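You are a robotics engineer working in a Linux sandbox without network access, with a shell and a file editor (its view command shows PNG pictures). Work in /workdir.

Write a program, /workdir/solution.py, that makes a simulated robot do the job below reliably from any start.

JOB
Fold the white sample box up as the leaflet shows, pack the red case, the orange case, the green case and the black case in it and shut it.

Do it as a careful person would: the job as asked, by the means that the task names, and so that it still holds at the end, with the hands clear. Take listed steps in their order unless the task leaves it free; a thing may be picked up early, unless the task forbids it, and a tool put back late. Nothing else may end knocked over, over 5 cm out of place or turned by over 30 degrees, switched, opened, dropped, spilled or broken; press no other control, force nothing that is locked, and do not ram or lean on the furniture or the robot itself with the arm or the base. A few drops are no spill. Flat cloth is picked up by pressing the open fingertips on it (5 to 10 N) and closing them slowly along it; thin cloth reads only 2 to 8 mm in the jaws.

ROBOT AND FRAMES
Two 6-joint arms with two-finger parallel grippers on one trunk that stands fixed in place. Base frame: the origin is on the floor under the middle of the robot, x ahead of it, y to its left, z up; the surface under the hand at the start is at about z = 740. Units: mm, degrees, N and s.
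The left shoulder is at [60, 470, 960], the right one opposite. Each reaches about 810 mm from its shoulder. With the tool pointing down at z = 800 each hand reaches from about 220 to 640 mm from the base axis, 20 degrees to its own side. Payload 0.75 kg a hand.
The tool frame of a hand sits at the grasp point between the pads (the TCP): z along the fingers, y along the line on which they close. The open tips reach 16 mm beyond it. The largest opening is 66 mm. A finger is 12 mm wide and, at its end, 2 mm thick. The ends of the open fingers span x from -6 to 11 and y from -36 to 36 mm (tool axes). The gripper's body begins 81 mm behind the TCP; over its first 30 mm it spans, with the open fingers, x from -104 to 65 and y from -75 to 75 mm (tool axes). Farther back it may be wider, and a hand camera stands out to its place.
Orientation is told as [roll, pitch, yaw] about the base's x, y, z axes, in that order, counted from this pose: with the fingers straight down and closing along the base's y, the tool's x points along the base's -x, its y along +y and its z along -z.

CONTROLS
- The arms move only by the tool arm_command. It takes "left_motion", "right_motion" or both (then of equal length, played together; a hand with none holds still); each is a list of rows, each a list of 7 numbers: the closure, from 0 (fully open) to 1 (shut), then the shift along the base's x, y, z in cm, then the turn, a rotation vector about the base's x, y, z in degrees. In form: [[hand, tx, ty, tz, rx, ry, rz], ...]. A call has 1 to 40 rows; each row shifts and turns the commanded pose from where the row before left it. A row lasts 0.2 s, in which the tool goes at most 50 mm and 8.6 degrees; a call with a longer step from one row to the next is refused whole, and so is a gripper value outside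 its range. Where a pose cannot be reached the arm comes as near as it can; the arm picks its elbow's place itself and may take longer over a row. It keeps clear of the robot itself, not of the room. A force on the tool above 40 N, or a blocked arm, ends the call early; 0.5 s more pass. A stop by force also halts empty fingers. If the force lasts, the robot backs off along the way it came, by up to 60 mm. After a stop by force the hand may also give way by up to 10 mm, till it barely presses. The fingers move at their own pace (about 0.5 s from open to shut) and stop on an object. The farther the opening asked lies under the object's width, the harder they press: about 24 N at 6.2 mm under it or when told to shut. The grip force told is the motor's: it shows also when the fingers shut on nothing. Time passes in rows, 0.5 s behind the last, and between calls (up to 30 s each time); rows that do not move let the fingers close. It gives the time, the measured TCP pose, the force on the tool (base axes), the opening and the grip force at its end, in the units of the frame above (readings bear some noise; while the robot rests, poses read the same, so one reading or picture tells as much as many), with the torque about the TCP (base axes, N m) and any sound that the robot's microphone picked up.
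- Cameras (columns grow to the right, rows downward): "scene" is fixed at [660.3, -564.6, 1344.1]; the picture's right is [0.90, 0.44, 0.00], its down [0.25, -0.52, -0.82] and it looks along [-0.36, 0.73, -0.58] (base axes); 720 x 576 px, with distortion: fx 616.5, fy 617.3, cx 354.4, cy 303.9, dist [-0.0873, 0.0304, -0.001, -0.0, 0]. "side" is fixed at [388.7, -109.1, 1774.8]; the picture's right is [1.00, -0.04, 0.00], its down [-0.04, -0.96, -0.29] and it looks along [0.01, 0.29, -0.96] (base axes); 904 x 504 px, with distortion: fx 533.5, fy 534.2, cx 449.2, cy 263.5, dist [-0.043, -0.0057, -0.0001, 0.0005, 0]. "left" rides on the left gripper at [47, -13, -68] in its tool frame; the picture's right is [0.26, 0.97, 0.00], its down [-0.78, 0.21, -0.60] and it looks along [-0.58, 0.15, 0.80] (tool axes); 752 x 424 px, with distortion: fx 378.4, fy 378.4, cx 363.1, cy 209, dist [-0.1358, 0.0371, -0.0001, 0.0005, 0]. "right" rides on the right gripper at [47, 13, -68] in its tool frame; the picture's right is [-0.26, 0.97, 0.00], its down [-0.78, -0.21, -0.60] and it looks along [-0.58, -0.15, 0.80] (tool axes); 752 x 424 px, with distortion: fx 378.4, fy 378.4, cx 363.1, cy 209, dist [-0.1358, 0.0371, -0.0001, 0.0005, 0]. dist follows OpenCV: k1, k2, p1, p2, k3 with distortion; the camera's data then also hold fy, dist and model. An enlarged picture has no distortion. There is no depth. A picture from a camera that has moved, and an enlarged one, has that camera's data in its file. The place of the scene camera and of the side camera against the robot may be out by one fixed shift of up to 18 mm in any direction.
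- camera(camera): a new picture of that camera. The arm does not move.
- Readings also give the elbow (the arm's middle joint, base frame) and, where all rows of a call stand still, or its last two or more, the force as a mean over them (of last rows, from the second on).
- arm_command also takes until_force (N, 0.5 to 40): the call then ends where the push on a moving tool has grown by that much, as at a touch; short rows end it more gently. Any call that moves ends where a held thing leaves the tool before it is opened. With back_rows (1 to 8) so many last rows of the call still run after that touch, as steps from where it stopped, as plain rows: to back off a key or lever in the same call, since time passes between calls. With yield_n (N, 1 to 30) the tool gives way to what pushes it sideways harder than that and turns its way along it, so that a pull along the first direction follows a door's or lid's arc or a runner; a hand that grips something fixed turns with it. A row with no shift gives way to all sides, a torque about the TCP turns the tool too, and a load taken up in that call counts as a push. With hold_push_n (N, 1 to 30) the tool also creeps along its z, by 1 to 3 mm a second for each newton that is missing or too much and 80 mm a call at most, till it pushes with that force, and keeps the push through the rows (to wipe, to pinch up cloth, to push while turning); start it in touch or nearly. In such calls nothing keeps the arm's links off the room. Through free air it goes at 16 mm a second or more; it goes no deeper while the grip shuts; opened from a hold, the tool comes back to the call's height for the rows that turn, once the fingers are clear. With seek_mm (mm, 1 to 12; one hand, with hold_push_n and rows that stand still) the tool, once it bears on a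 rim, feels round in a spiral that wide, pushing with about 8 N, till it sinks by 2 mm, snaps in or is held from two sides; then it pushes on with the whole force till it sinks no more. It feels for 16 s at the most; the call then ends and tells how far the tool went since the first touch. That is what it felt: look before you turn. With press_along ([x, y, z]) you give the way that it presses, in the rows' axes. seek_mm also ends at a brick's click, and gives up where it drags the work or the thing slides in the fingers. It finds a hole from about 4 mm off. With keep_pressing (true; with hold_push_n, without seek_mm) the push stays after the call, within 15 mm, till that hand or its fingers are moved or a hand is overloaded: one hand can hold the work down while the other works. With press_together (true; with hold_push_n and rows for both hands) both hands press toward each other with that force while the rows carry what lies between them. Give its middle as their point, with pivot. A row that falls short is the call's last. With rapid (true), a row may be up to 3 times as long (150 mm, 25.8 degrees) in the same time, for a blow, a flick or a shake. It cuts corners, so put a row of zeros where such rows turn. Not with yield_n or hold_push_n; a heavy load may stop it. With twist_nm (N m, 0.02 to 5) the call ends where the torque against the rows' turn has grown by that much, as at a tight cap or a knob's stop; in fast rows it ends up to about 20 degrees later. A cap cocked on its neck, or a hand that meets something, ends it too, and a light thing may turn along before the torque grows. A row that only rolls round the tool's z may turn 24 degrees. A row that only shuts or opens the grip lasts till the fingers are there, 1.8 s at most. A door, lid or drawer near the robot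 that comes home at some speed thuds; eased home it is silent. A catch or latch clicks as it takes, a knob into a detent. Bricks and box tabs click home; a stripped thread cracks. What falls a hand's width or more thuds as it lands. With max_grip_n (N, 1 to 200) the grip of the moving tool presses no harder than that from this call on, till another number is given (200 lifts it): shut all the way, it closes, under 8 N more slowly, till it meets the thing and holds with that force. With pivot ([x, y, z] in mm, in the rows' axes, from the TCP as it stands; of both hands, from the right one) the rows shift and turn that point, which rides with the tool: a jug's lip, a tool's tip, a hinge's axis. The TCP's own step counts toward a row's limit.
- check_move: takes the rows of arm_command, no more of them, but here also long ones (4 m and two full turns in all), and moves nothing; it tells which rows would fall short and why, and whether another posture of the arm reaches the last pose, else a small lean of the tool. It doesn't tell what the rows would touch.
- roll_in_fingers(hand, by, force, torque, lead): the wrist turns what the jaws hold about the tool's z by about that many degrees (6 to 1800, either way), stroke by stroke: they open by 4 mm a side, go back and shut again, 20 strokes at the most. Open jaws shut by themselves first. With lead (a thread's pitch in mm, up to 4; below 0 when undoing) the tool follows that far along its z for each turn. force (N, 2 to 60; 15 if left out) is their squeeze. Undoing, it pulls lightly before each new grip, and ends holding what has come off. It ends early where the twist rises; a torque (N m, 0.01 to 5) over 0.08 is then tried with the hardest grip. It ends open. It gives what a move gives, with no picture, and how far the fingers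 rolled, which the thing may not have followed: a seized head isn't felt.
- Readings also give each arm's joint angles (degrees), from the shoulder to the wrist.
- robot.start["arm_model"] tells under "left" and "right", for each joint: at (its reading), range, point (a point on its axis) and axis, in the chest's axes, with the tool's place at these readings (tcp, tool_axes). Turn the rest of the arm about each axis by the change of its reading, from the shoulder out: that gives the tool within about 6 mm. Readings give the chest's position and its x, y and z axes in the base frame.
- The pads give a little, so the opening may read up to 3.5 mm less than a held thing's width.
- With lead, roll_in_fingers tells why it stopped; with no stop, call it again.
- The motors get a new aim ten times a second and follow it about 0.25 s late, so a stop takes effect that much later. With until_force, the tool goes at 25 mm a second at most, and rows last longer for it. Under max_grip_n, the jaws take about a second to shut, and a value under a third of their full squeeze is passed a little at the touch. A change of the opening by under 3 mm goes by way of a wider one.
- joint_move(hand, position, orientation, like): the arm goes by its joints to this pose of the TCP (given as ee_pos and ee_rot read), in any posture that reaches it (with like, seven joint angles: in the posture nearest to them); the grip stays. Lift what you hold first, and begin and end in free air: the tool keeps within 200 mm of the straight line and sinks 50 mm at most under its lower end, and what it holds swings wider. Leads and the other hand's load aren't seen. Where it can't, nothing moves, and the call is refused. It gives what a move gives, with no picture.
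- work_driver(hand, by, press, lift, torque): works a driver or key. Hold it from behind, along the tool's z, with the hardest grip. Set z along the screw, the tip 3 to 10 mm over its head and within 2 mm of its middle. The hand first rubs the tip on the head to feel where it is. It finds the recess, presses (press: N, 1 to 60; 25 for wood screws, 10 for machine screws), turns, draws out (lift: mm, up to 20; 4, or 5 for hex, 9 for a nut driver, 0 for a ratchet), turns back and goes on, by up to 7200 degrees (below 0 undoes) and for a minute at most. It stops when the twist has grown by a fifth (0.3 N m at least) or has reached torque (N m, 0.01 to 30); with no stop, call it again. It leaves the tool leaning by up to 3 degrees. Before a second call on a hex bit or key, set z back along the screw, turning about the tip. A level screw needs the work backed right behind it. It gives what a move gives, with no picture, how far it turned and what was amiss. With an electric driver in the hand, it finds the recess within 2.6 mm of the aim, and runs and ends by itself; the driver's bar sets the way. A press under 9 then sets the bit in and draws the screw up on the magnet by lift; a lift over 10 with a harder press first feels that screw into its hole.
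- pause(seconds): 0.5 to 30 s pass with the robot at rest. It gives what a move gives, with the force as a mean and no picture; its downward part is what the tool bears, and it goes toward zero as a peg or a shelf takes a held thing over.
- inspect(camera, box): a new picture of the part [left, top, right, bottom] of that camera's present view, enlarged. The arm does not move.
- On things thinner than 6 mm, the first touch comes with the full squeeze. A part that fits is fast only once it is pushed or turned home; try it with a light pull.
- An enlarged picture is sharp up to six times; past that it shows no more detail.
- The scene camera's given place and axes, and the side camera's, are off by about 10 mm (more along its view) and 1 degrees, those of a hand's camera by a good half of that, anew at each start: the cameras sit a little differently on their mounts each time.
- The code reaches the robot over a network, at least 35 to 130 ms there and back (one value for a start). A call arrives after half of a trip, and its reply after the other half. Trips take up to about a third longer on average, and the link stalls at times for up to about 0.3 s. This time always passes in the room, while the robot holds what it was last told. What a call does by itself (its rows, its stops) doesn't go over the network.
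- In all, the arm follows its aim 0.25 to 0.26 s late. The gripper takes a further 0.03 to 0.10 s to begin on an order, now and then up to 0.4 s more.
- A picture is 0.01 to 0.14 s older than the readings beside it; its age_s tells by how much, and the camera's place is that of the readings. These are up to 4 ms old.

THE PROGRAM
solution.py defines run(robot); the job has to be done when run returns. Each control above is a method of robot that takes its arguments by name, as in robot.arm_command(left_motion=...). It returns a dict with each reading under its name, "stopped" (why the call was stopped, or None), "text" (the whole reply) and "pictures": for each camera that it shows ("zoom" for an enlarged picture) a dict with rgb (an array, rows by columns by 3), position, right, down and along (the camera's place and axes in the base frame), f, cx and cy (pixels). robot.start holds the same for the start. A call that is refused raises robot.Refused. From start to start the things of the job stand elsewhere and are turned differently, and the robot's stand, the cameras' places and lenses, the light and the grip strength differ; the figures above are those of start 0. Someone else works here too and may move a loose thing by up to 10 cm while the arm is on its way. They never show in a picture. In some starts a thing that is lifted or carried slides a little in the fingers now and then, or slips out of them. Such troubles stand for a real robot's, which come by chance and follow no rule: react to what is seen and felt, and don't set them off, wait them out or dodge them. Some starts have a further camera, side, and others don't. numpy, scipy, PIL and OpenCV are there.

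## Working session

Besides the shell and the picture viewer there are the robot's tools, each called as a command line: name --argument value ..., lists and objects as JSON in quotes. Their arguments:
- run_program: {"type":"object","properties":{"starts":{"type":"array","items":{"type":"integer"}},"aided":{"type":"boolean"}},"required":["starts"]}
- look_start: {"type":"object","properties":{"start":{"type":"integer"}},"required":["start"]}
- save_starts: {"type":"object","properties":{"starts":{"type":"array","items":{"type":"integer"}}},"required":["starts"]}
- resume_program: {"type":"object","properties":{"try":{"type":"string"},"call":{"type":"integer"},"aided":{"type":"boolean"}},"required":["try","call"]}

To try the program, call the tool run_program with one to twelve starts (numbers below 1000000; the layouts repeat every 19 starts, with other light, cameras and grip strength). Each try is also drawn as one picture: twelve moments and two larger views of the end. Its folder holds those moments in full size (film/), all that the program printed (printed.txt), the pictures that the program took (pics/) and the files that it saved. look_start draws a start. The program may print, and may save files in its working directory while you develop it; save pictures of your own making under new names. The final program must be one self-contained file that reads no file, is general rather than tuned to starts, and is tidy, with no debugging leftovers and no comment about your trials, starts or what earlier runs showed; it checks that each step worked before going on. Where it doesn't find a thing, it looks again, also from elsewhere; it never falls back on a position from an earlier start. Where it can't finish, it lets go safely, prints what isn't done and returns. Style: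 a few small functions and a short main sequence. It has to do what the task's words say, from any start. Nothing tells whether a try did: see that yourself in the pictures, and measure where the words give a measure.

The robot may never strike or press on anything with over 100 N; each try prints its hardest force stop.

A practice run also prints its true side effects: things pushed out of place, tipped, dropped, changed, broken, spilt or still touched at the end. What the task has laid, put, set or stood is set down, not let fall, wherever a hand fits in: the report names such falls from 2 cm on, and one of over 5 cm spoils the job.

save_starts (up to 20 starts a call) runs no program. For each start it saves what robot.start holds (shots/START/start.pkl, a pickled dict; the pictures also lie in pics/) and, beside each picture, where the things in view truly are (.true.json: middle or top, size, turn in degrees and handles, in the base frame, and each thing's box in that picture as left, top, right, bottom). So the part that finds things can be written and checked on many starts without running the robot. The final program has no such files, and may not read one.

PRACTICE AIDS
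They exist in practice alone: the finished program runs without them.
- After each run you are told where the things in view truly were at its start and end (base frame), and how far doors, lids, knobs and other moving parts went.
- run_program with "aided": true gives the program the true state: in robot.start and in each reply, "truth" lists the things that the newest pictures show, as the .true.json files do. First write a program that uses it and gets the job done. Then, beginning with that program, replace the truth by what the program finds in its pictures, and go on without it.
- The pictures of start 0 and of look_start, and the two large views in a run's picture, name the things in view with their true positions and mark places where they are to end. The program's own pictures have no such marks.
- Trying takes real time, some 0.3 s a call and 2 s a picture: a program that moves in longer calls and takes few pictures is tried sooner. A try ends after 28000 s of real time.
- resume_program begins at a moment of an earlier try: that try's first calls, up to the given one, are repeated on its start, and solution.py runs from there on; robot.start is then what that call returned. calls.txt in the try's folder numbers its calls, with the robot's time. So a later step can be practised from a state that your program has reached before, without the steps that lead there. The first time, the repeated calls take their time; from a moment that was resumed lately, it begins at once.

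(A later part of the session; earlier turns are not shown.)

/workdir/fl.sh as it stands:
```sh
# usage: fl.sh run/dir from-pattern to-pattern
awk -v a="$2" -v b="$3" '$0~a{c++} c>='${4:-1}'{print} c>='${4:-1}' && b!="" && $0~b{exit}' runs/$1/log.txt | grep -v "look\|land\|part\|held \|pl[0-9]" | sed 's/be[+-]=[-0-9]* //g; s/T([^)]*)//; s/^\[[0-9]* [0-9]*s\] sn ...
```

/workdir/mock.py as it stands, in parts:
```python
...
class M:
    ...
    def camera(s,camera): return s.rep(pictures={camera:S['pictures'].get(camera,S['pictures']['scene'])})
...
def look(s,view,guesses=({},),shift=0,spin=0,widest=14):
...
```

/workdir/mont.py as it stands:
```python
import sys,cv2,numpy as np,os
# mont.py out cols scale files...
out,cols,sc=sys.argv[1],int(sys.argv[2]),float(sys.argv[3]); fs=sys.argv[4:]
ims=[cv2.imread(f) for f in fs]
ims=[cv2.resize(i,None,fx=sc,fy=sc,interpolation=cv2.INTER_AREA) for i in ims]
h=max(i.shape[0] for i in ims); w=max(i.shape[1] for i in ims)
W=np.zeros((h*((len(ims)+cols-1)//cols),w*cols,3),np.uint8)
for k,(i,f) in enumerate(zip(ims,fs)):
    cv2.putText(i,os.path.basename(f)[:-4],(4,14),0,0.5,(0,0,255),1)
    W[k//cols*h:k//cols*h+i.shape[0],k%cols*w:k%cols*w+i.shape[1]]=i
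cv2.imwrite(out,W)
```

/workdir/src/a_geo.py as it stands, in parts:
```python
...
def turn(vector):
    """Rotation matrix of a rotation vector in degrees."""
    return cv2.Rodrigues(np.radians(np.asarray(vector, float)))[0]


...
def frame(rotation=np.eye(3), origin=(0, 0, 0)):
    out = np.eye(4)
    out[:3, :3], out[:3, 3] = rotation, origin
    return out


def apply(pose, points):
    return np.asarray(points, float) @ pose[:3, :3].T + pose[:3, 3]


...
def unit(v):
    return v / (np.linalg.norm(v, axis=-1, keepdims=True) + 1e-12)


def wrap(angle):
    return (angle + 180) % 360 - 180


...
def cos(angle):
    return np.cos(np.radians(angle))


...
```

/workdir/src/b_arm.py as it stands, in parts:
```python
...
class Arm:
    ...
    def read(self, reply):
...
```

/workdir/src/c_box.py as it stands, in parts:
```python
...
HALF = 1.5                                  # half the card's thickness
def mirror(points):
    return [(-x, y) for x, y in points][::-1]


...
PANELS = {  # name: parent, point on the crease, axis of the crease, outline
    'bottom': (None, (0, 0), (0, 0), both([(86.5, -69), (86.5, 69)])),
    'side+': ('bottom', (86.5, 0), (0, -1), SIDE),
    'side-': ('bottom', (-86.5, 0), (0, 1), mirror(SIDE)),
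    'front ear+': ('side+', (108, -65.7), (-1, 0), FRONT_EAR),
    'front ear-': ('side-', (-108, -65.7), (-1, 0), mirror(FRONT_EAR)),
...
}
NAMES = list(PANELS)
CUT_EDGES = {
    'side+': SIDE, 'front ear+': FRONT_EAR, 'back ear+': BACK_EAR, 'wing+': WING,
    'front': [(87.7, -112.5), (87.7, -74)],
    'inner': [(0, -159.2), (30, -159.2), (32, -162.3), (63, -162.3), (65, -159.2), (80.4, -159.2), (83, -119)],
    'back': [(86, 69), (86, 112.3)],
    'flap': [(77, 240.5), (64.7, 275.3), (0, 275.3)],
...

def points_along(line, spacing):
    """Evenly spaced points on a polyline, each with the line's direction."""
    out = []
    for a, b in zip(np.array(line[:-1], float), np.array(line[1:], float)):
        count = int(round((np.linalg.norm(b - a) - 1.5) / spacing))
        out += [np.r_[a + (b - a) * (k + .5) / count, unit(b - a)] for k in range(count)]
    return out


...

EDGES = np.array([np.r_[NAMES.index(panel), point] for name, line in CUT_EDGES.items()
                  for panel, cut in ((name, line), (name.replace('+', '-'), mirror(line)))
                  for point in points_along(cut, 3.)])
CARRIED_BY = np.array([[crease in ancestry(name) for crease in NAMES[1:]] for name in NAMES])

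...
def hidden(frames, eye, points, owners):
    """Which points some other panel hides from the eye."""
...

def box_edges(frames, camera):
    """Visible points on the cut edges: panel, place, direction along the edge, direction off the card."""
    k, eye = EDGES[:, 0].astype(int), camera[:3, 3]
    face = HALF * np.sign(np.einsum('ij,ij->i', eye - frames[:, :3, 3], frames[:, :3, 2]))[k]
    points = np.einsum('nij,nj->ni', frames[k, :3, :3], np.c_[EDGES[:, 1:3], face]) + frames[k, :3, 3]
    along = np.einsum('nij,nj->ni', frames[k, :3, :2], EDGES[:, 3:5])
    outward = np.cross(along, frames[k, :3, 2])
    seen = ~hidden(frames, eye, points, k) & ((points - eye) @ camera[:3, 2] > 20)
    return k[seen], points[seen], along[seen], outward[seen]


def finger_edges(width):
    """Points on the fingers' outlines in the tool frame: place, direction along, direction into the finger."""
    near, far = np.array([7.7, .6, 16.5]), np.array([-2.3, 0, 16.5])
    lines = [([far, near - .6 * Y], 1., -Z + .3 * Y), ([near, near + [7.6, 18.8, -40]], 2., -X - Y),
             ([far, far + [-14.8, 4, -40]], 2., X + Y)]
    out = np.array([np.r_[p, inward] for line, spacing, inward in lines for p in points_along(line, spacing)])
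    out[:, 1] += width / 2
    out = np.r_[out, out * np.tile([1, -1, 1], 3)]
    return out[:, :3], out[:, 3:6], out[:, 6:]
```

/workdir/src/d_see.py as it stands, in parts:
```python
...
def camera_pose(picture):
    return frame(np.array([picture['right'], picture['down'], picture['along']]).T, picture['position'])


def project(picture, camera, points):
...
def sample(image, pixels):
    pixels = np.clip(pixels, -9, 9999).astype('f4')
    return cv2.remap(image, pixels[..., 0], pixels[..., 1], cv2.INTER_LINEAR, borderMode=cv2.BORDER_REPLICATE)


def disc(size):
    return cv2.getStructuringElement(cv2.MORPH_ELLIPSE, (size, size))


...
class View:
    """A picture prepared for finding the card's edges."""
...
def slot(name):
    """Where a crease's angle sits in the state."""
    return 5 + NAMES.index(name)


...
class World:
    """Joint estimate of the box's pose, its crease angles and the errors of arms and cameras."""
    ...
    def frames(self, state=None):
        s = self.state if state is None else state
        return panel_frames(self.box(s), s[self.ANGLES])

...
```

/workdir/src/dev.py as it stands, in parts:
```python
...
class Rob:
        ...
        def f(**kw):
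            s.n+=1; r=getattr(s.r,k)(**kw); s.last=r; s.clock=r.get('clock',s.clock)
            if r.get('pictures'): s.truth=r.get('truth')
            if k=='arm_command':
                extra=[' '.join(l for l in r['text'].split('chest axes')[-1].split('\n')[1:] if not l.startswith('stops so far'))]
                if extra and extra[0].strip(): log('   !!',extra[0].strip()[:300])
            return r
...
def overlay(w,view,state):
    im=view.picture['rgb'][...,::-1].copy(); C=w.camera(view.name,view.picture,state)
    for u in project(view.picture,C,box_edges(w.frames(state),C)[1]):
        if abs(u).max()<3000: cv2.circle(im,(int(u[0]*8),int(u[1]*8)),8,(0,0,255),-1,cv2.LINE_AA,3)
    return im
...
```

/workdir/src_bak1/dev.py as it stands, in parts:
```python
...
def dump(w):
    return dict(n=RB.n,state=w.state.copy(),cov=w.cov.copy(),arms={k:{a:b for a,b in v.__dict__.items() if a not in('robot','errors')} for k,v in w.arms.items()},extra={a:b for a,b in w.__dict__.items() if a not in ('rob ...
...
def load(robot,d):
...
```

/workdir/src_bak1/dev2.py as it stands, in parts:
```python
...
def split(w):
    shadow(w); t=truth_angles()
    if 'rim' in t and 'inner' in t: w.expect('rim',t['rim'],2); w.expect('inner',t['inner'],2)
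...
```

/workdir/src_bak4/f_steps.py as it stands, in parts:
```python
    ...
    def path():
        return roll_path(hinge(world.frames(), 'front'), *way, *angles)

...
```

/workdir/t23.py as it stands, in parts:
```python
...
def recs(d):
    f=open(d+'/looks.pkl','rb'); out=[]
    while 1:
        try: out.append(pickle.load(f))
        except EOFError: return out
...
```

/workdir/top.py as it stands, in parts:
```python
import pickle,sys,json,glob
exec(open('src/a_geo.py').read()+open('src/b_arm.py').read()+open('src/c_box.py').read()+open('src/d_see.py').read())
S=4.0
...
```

```bash
cd /workdir; awk '/^\[[67][0-9][0-9] /' runs/073_start93/log.txt | grep -v "land\|held\|closed" | sed 's/be[+-]=[-0-9]* //g; s/s[+-]=[-0-9]* //g; s/fe[+-]=[-0-9]* //g; s/F=[-0-9]* //; s/rim=[-0-9]* //; s/in=[-0-9]* //; s/  */ /g; s/(the readings.*//' | cut -c1-170 | tail -72; ls runs/073_start93/dbg | tail -40 | tr '\n' ' '
```

```text
[611 1072s] adrift left [ 1.5 -2.7 2.6 0.1 -0.7 -0.5]
[612 1073s] reset [ 1.1 -2.6 3.6 -0.1 -0.6 -0.1]
[618 1088s] part 145 [ -0.4 -26.9 2.2] w 10.9/15.4 sq 0
[621 1094s] look side 0.59 E(434 62 y7) | T(432 65 741 y7 t0) w+=85
[622 1094s] look left 0.56 E(434 62 y7) | T(432 65 741 y7 t0) w+=85
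[622 1094s] fold wing+ 84 1
[626 1105s] sweep [ -0.5 -39.3 0.5] 14.8 0.0 d -39
[630 1120s] look side 0.44 E(428 65 y8) | T(426 69 741 y9 t0) w+=90
[632 1124s] look left 0.83 E(430 67 y8) rim~80 | T(426 69 741 y9 t0) w+=90
[632 1124s] fold wing- 0 -1
[637 1138s] part 69 [ 2.7 -19.5 1.7] w 43.6/51.2 sq 8
[640 1142s] look side 0.61 E(433 63 y8) w-~27 | T(431 67 741 y8 t0) w+=90 w-=34 flap=1
[641 1142s] look left 0.71 E(433 63 y8) | T(431 67 741 y8 t0) w+=90 w-=34 flap=1
[641 1142s] fold wing- 32 -1
[647 1159s] part 144 [ 2. -25.5 1.6] w 11.2/17.2 sq 0
[650 1164s] look side 0.32 E(435 62 y8) | T(432 66 741 y8 t0) w+=90 w-=85 flap=1
[652 1168s] look left 0.71 E(435 62 y8) rim~83 | T(432 66 741 y8 t0) w+=90 w-=85 flap=1
[652 1168s] fold flap 0 1
[659 1184s] part 70 [ -5.4 -20.7 1.4] w 40.2/52.8 sq 0
[662 1188s] look side 0.53 E(439 47 y8) flap~101 in~101 | T(436 50 741 y8 t0) w+=90 w-=85 flap=30
[663 1192s] adrift left [ 3.1 0. 4. -0.3 -0.3 0.6]
[664 1192s] reset [ 3.5 -0.1 2.6 -0.2 -0.1 0.6]
[665 1192s] look left 0.84 E(439 47 y8) rim~83 | T(436 50 741 y8 t0) w+=90 w-=85 flap=30
[665 1192s] fold flap 31 1
[670 1205s] part 92 [ -2.3 -27.8 1.4] w 36.2/42.2 sq 0
[674 1211s] look left 0.83 E(439 46 y8) rim~82 | T(436 49 741 y8 t0) w+=90 w-=85 flap=53
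[674 1211s] bring [-3.5 13.8 0. 0. 0. -4. ]
[683 1224s] look left 0.67 E(435 61 y4) rim~81 in~98 | T(432 65 741 y4 t0) in=85
[684 1228s] !! stopped in row 17 (right hand): the force on the tool passed its limit at 40 N 
[684 1228s] FAIL the right arm was stopped in row 17 (right hand): the force on the tool passed its limit at 40 N 
[687 1231s] !! stopped in row 3 (left hand): the force on the tool passed its limit at 40 N 
[688 1231s] CHEAT lost ['back'] T(432 65 741 y4 t0) in=85
[689 1232s] adrift left [ 2.3 0.9 4.2 -0.6 -0.4 0.6]
[690 1233s] reset [0.9 2.7 0.4 0.2 0.1 0.7]
[691 1233s] look left 0.66 E(436 63 y4) | T(432 65 741 y4 t0) in=85
[692 1235s] !! stopped in row 3 (left hand): the force on the tool passed its limit at 40 N 
[692 1235s] FAIL the right arm was stopped in row 3 (left hand): the force on the tool passed its limit at 40 N 
[695 1237s] adrift left [ 0.3 4.4 -3.6 0.4 0.5 0.5]
[696 1238s] reset [-1.6 -0.3 0.8 0.1 0.2 -0.2]
[697 1238s] look left 0.72 E(436 62 y4) | T(432 65 741 y4 t0) w-=85
[698 1241s] adrift right [ 0.4 -0.5 4.2 0.2 -0.5 0. ]
[699 1242s] reset [ 2.2 1.6 9.3 0.5 -0.8 0. ]
[701 1244s] anchor tip [ 36.4 -10.3 18.1] err [-1.6 -1.3 -0.9] f [-6. -5. 15.] w 0.1 0.0
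[705 1257s] lift tip [-82.8 78.4 113.3] err [-0.3 0.3 -2.5] f [-13. 21. 1.] w 1.9 25.8
[707 1257s] snap lift T(432 65 741 y4 t0) bk=75 lid=7 w-=90 flap=53
[713 1276s] rest tip [-81.9 145.7 169.8] err [ 0.6 -0.1 -0.1] f [-0. -1. -8.] w 35.8 0.0
[715 1276s] snap rest T(432 65 741 y4 t0) bk=37 w-=85 flap=53
[717 1278s] look left 0.61 E(436 62 y4) | T(432 65 741 y4 t0) bk=37 w-=85 flap=53
[717 1278s] tuck 3.9 1 50 [ 89.8 267.5]
[719 1287s] look right 0.32 E(435 60 y4) | T(432 65 741 y4 t0) w-=85 flap=53
[725 1298s] o5 tip [-11.1 82.5 117.7] err [ 0.9 0.5 -1.2] f [-12. 8. 5.] w 10.4 0.1
[727 1298s] snap o5 T(432 64 741 y4 t0) bk=84 lid=7 w+=90 w-=85 flap=53
[729 1302s] over tip [-11.1 46.5 48.2] err [0. 0. 0.] f [2. 1. 6.] w 60.5 0.3
[731 1302s] snap over T(433 63 741 y4 t0) bk=91 lid=67 flap=53
[732 1304s] t5 tip [-12.3 -79.4 90.8] err [-0.3 0.6 -1.2] f [-13. -11. 4.] w 0.1 0.0
[734 1304s] snap t5 T(433 63 741 y4 t0) bk=91 lid=68 w-=87 flap=53
[740 1310s] t tip [-10.1 -53.3 69.4] err [0. 0. 0.] f [ -8. -12. -6.] w 0.1 0.1
[742 1310s] snap t T(434 64 741 y5 t0) bk=85 lid=75 w-=87 flap=97
[746 1314s] t tip [-10.4 -53.5 59.6] err [0. 0. 0.] f [ 4. -1. 6.] w 0.1 0.0
[748 1314s] snap t T(434 64 741 y4 t0) bk=86 lid=80 flap=102
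[753 1319s] t tip [ -9.2 -54.2 50.7] err [ 2.8 -0.7 -0.3] f [18. 5. -8.] w 0.1 0.0
[755 1319s] snap t T(435 63 741 y5 t0) bk=86 lid=82 flap=110
[756 1322s] tucked tip [-10.3 45.8 41.2] err [ 1.7 1.7 -0.7] f [ 2. 5. 10.] w 61.3 3.0
[758 1322s] snap tucked T(433 59 741 y5 t0) bk=86 lid=82 w+=89 w-=87 flap=91
[759 1324s] home tip [-13.6 44.2 28.6] err [-1.6 0.3 -2.6] f [ 3. -0. 14.] w 61.8 3.5
[761 1324s] snap home T(433 61 741 y5 t0) bk=87 lid=96 w+=89 w-=88 flap=83
[764 1341s] up tip [-12.8 101.7 171.5] err [-0.8 -0.8 0.1] f [ 0. -1. -8.] w 65.0 0.1
[766 1341s] snap up T(432 61 741 y5 t0) bk=87 lid=96 flap=83
[771 1352s] strip [16.3 16.8 17.5 18. 18.8] table 18 80 T(432 61 741 y5 t0) bk=87 lid=96 w-=88 flap=83
[771 1352s] end tip [-98.8 109.4 210.3] err [ 0.2 0.6 -2. ] f [ 10. -11. 1.] w 65.0 0.0
[773 1352s] snap end T(432 61 741 y5 t0) bk=87 lid=96 w-=88 flap=83
[778 1358s] END
622_left.jpg 630_side.jpg 632_left.jpg 640_side.jpg 641_left.jpg 650_side.jpg 652_left.jpg 662_side.jpg 665_left.jpg 674_left.jpg 683_left.jpg 691_left.jpg 697_left.jpg 706_zlift.jpg 707_ylift.jpg 714_zrest.jpg 715_yrest.jpg 717_left.jpg 719_right.jpg 726_zo5.jpg 727_yo5.jpg 730_zover.jpg 731_yover.jpg 733_zt5.jpg 734_yt5.jpg 741_zt.jpg 742_yt.jpg 747_zt.jpg 748_yt.jpg 754_zt.jpg 755_yt.jpg 757_ztucked.jpg 758_ytucked.jpg 760_zhome.jpg 761_yhome.jpg 765_zup.jpg 766_yup.jpg 771_strip.jpg 772_zend.jpg 773_yend.jpg 
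```

```bash
cd /workdir; d=runs/073_start77/dbg; ls $d | tail -60 | tr '\n' ' '; python3 mont.py v/m.png 3 0.62 $d/619_zo5.jpg $d/624_zover.jpg $d/625_yover.jpg $d/649_zt.jpg $d/650_yt.jpg $d/652_ztucked.jpg
```

```text
507_side.jpg 508_left.jpg 518_side.jpg 519_left.jpg 528_side.jpg 529_left.jpg 538_side.jpg 539_left.jpg 541_left.jpg 549_side.jpg 550_left.jpg 552_left.jpg 555_left.jpg 563_side.jpg 564_left.jpg 567_left.jpg 578_zlift.jpg 579_ylift.jpg 586_zrest.jpg 587_yrest.jpg 588_side.jpg 590_left.jpg 600_zlift.jpg 601_ylift.jpg 608_zrest.jpg 609_yrest.jpg 610_side.jpg 611_left.jpg 613_right.jpg 619_zo5.jpg 620_yo5.jpg 624_zover.jpg 625_yover.jpg 627_zt5.jpg 628_yt5.jpg 635_zt.jpg 636_yt.jpg 642_zt.jpg 643_yt.jpg 649_zt.jpg 650_yt.jpg 652_ztucked.jpg 653_ytucked.jpg 655_zhome.jpg 656_yhome.jpg 660_zup.jpg 661_yup.jpg 666_strip.jpg 667_side.jpg 668_left.jpg 670_left.jpg 673_left.jpg 675_right.jpg 683_zo5.jpg 684_yo5.jpg 694_strip.jpg 695_side.jpg 696_left.jpg 698_left.jpg 701_left.jpg 
```

View /workdir/v/m.png

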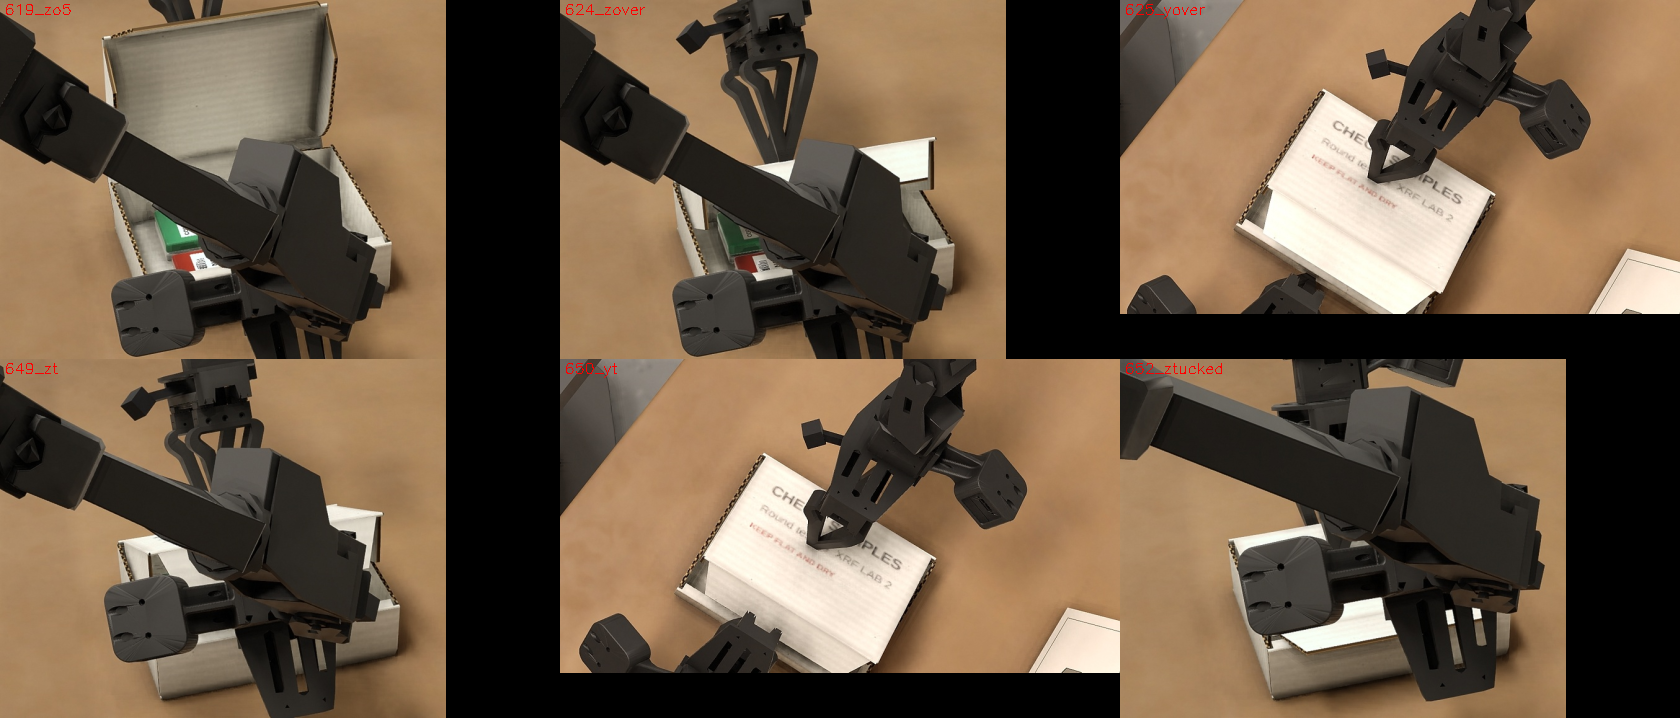

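```bash
cd /workdir; d=runs/073_start77/dbg; python3 mont.py v/m.png 2 1 $d/549_side.jpg $d/550_left.jpg $d/555_left.jpg $d/564_left.jpg; cat t23.py; cat lib.py | head -40
```

```text
from lib import *
import json
def recs(d):
    f=open(d+'/looks.pkl','rb'); out=[]
    while 1:
        try: out.append(pickle.load(f))
        except EOFError: return out
def loadpic(f):
    p=json.load(open(f[:-4]+'.json')); p['rgb']=cv2.imread(f)[...,::-1].copy(); return p
if __name__=='__main__':
  for s in map(int,sys.argv[1:]):
    d='runs/071_start%d'%s; Rr=recs(d); w=World(R0(s%19)); w.state[:]=Rr[len(Rr)//2]['out']
    ST=[r for r in Rr if r['name']=='left']
    for side in ('left','right'):
        r=[r for r in Rr if r['name']==side]
    for f in sorted(glob.glob(d+'/pics/*_left.png')+glob.glob(d+'/pics/*_right.png'),key=lambda f:int(os.path.basename(f).split('_')[0])):
        p=json.load(open(f[:-4]+'.json'))
        if p['position'][2]<915: print(s,os.path.basename(f),np.array(p['position']).round(),list(p)[:12] if 0 else '')
import sys,os,pickle,numpy as np,cv2,glob
src=''.join(open(f).read() for f in sorted(glob.glob('/workdir/src/[a-k]_*.py'))+['/workdir/src/dev.py'])
exec(compile(src,'src','exec'))
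class R0:
    def __init__(s,n): s.start=pickle.load(open('/workdir/shots/%d/start.pkl'%n,'rb'))
def world(n=18,x=410,y=215,yaw=35,**ang):
    w=World(R0(n)); w.place(x,y,yaw,1,1); return w
def qs(a,path):
    Q=np.array([a.joints_for(p[0]) for st in path for p in st[1]]); return Q.min(0),Q.max(0)
```

View /workdir/v/m.png

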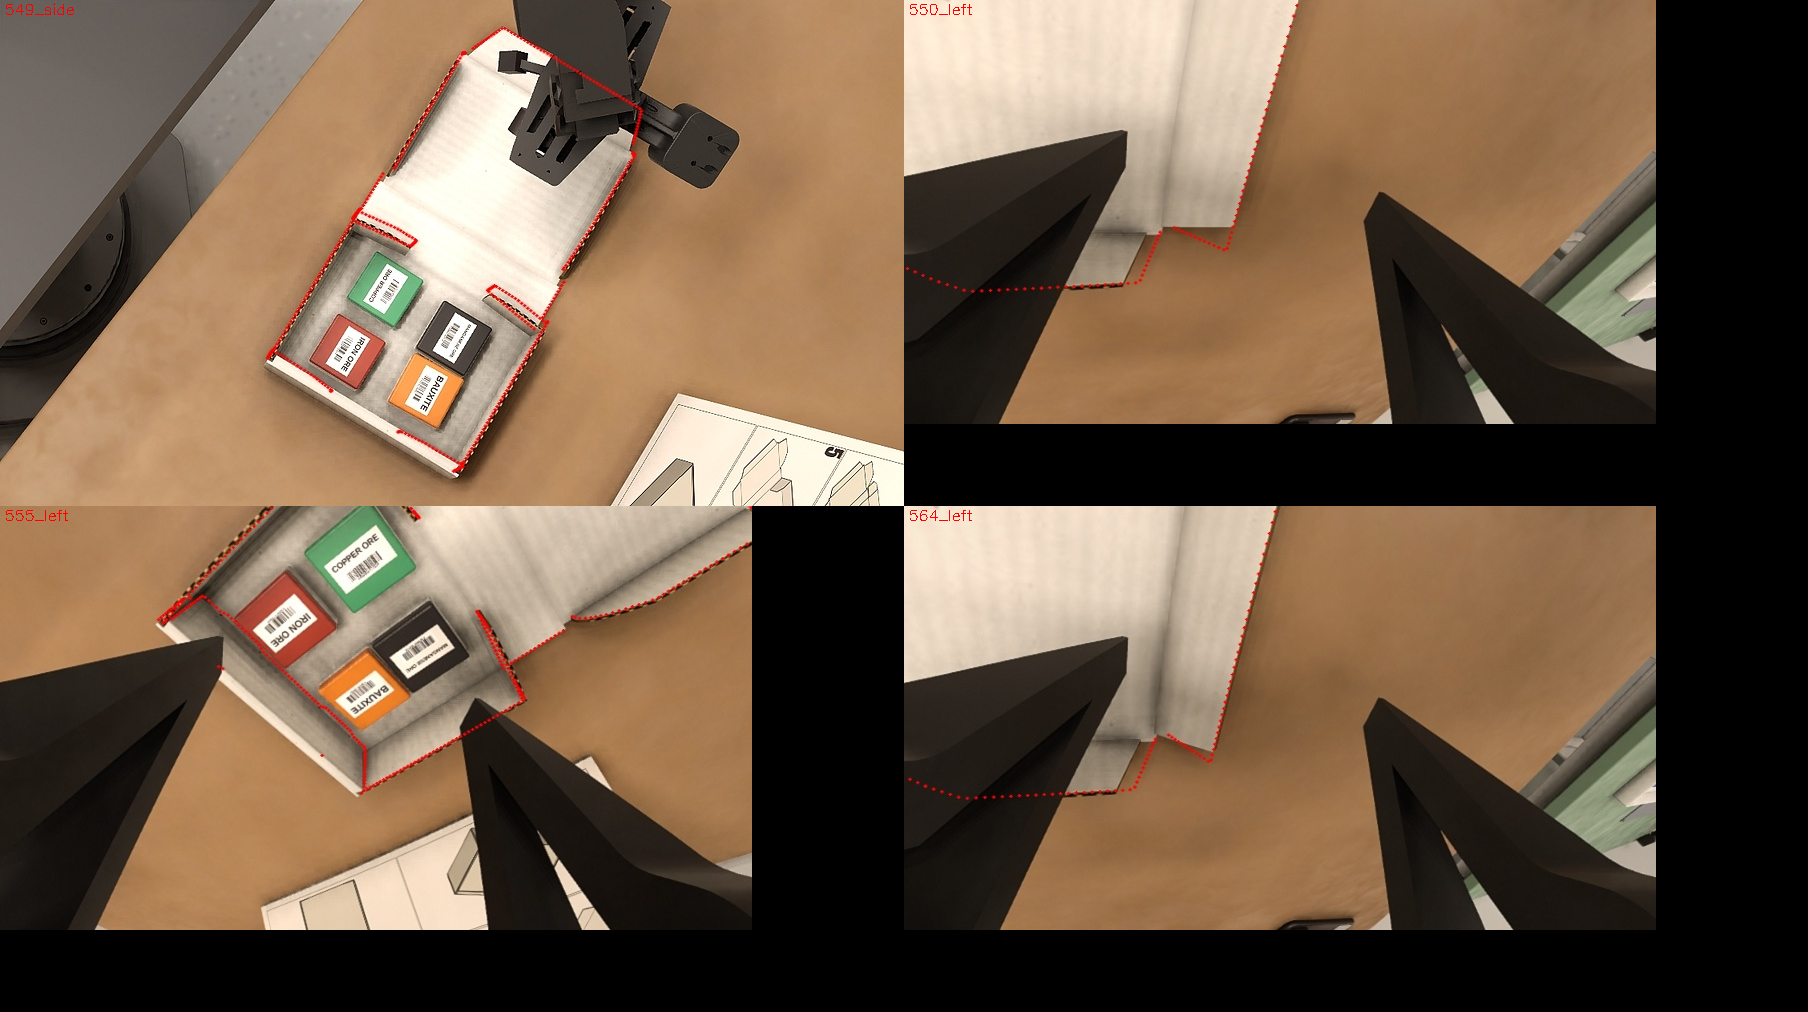

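```bash
cd /workdir; cp -r src src_bak11; ls runs/073_start77/pics | sed -n '100,106p'; nproc; for r in 069 070 071 072 073; do echo $r $(ls runs/${r}_*/looks.pkl 2>/dev/null | wc -l) $(grep -l "wing" runs/${r}_*/log.txt | wc -l); done; python3 - <<'E'
from t23 import *
R=recs('runs/073_start77'); print(len(R),[(r['n'],r['name']) for r in R[-12:]]); print(R[-1]['box'], R[-1]['pic'].keys())
print(sorted(os.listdir('runs/073_start77/pics'),key=lambda f:int(f.split('_')[0]))[-12:])
E
tail -3 runs/073_start77/calls.txt | cut -c1-200
```

```text
204_zoom.png
205_left.json
205_left.png
212_zoom.json
212_zoom.png
213_left.json
213_left.png
2
069 0 1
070 0 5
071 12 7
072 12 12
073 12 3
126 [(613, 'right'), (667, 'side'), (668, 'left'), (668, 'left'), (670, 'left'), (673, 'left'), (675, 'right'), (695, 'side'), (696, 'left'), (696, 'left'), (698, 'left'), (701, 'left')]
{'name': 'white sample box', 'centre': [441.0, 35.0, 741.0], 'size': [173.0, 138.0, 3.0], 'yaw': 3.0, 'tilt': 0, 'foot_top_z': [740.0, 743.0]} dict_keys(['position', 'right', 'down', 'along', 'f', 'cx', 'cy', 'fy', 'dist', 'model', 'age_s'])
['747_left.png', '747_left.json', '748_zoom.png', '748_zoom.json', '749_left.json', '749_left.png', '751_left.json', '751_left.png', '752_scene.json', '752_scene.png', '754_left.png', '754_left.json']
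703 1290.6 s arm_command
704 1291.3 s arm_command
705 1292.1 s arm_command
```

```bash
cd /workdir; cat > t28.py <<'E'
# replay of recorded looks: python3 t28.py srcdir tag runs...
import sys,os,pickle,glob,json,numpy as np,cv2
SRC=os.environ.get('SRC','src')
exec(compile(''.join(open(f).read() for f in sorted(glob.glob('/workdir/%s/[a-k]_*.py'%SRC))+['/workdir/src/dev.py']),'src','exec'))
cv2.setNumThreads(1)
class R0:
    def __init__(s,n): s.start=pickle.load(open('/workdir/shots/%d/start.pkl'%n,'rb'))
def recs(d):
    f=open(d+'/looks.pkl','rb'); out=[]
    while 1:
        try: out.append(pickle.load(f))
        except EOFError: break
    P=[(f,json.load(open(f))) for f in sorted(glob.glob(d+'/pics/*.json'),key=lambda f:int(os.path.basename(f).split('_')[0])) if 'true' not in f]
    for r in out:
        p=r['pic']
        c=[f for f,j in P if np.allclose(j['position'],p['position'],atol=.06) and abs(j['f']-p['f'])<.2 and np.allclose(j['along'],p['along'],atol=2e-3) and abs(j.get('age_s',0)-p.get('age_s',0))<1e-3 and abs(j['cx']-p['cx'])<.2]
        r['file']=min(c,key=lambda f:abs(int(os.path.basename(f).split('_')[0])-r['n']*1.07))[:-5]+'.png' if c else None
    return out
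def setup(d):
    w=World(R0(0))
    for side,arm in w.arms.items(): pass
    return w
def viewof(r): return View(r['name'],dict(r['pic'],rgb=cv2.imread(r['file'])[...,::-1].copy()))
def stage(r):
    t=r['truth']; s=r['state']
    if s[slot('back')]>15 or t.get('back',0)>15 or t.get('lid',0)>15 or 'back' in r['guesses'][0]: return 'lid'
    if s[slot('front')]>80: return 'flap' if 'flap' in r['guesses'][0] or s[slot('flap')]>10 else 'wing' if s[slot('wing+')]>10 or 'wing+' in r['guesses'][0] else 'locked'
    if 'front' in r['guesses'][0] or s[slot('front')]>20: return 'front'
    return 'ear' if any('ear' in k and 'side+' not in r['guesses'][0] and 'side-' not in r['guesses'][0] for k in r['guesses'][0]) else 'early'
def replay(w,r,view=None,guesses=None):
    w.state[:]=r['state']; w.cov=r['cov'].astype(float)
    ok=w.look(view or viewof(r),guesses or r['guesses'],r['shift'],r['spin'],r['widest']); return ok,LASTLOOK[1],LASTLOOK[2]
def job(d):
    R=recs(d); w=setup(d); out=[]
    off=np.median([r['out'][:2]-r['box']['centre'][:2] for r in R if r['box'] and r['share']>.7][10:],0)
    for k,r in enumerate(R):
        st=stage(r)
        if st not in STAGES or not r['file'] or not r['box'] or (k%STAGES[st]): continue
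        ok,s,sh=replay(w,r)
        e=np.linalg.norm(s[:2]-off-r['box']['centre'][:2]); ae={k:s[slot(k)]-v for k,v in r['truth'].items() if k in r['guesses'][0] and k not in('rim','inner')}
        out.append(dict(d=d[5:],n=r['n'],name=r['name'],stage=st,ok=ok,share=sh,e=e,ae=max(map(abs,ae.values()),default=0),yaw=abs(wrap(s[5]-r['box']['yaw'])),shift=r['shift'],k=k))
    return out
if __name__=='__main__':
    from multiprocessing import Pool
    STAGES=eval(os.environ.get('ST',"dict(lid=1,flap=1,wing=1,locked=1)"))
    D=sorted(sum((glob.glob('runs/%s*'%a) for a in sys.argv[2:]),[])); D=[d for d in D if os.path.exists(d+'/looks.pkl')]
    O=sum(Pool(2).map(job,D,1),[]); pickle.dump(O,open('v/r_%s.pkl'%sys.argv[1],'wb'))
    for st in STAGES:
        for nm in('scene','side','left','right'):
            o=[x for x in O if x['stage']==st and x['name']==nm]
            if o: g=[x for x in o if x['ok']]; print('%-7s%-6s n=%3d ok=%3d badpos=%2d badang=%2d e50=%.1f share=%.2f'%(st,nm,len(o),len(g),sum(x['e']>6 for x in g),sum(x['ae']>9 for x in g),np.median([x['e'] for x in g] or [0]),np.median([x['share'] for x in o])))
E
export OMP_NUM_THREADS=1 OPENBLAS_NUM_THREADS=1; time python3 t28.py old 071 073
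```

```text
Still running in the background as job /tmp/bash_jobs.1000/b0dafccb6cfe (pid 18049).
```

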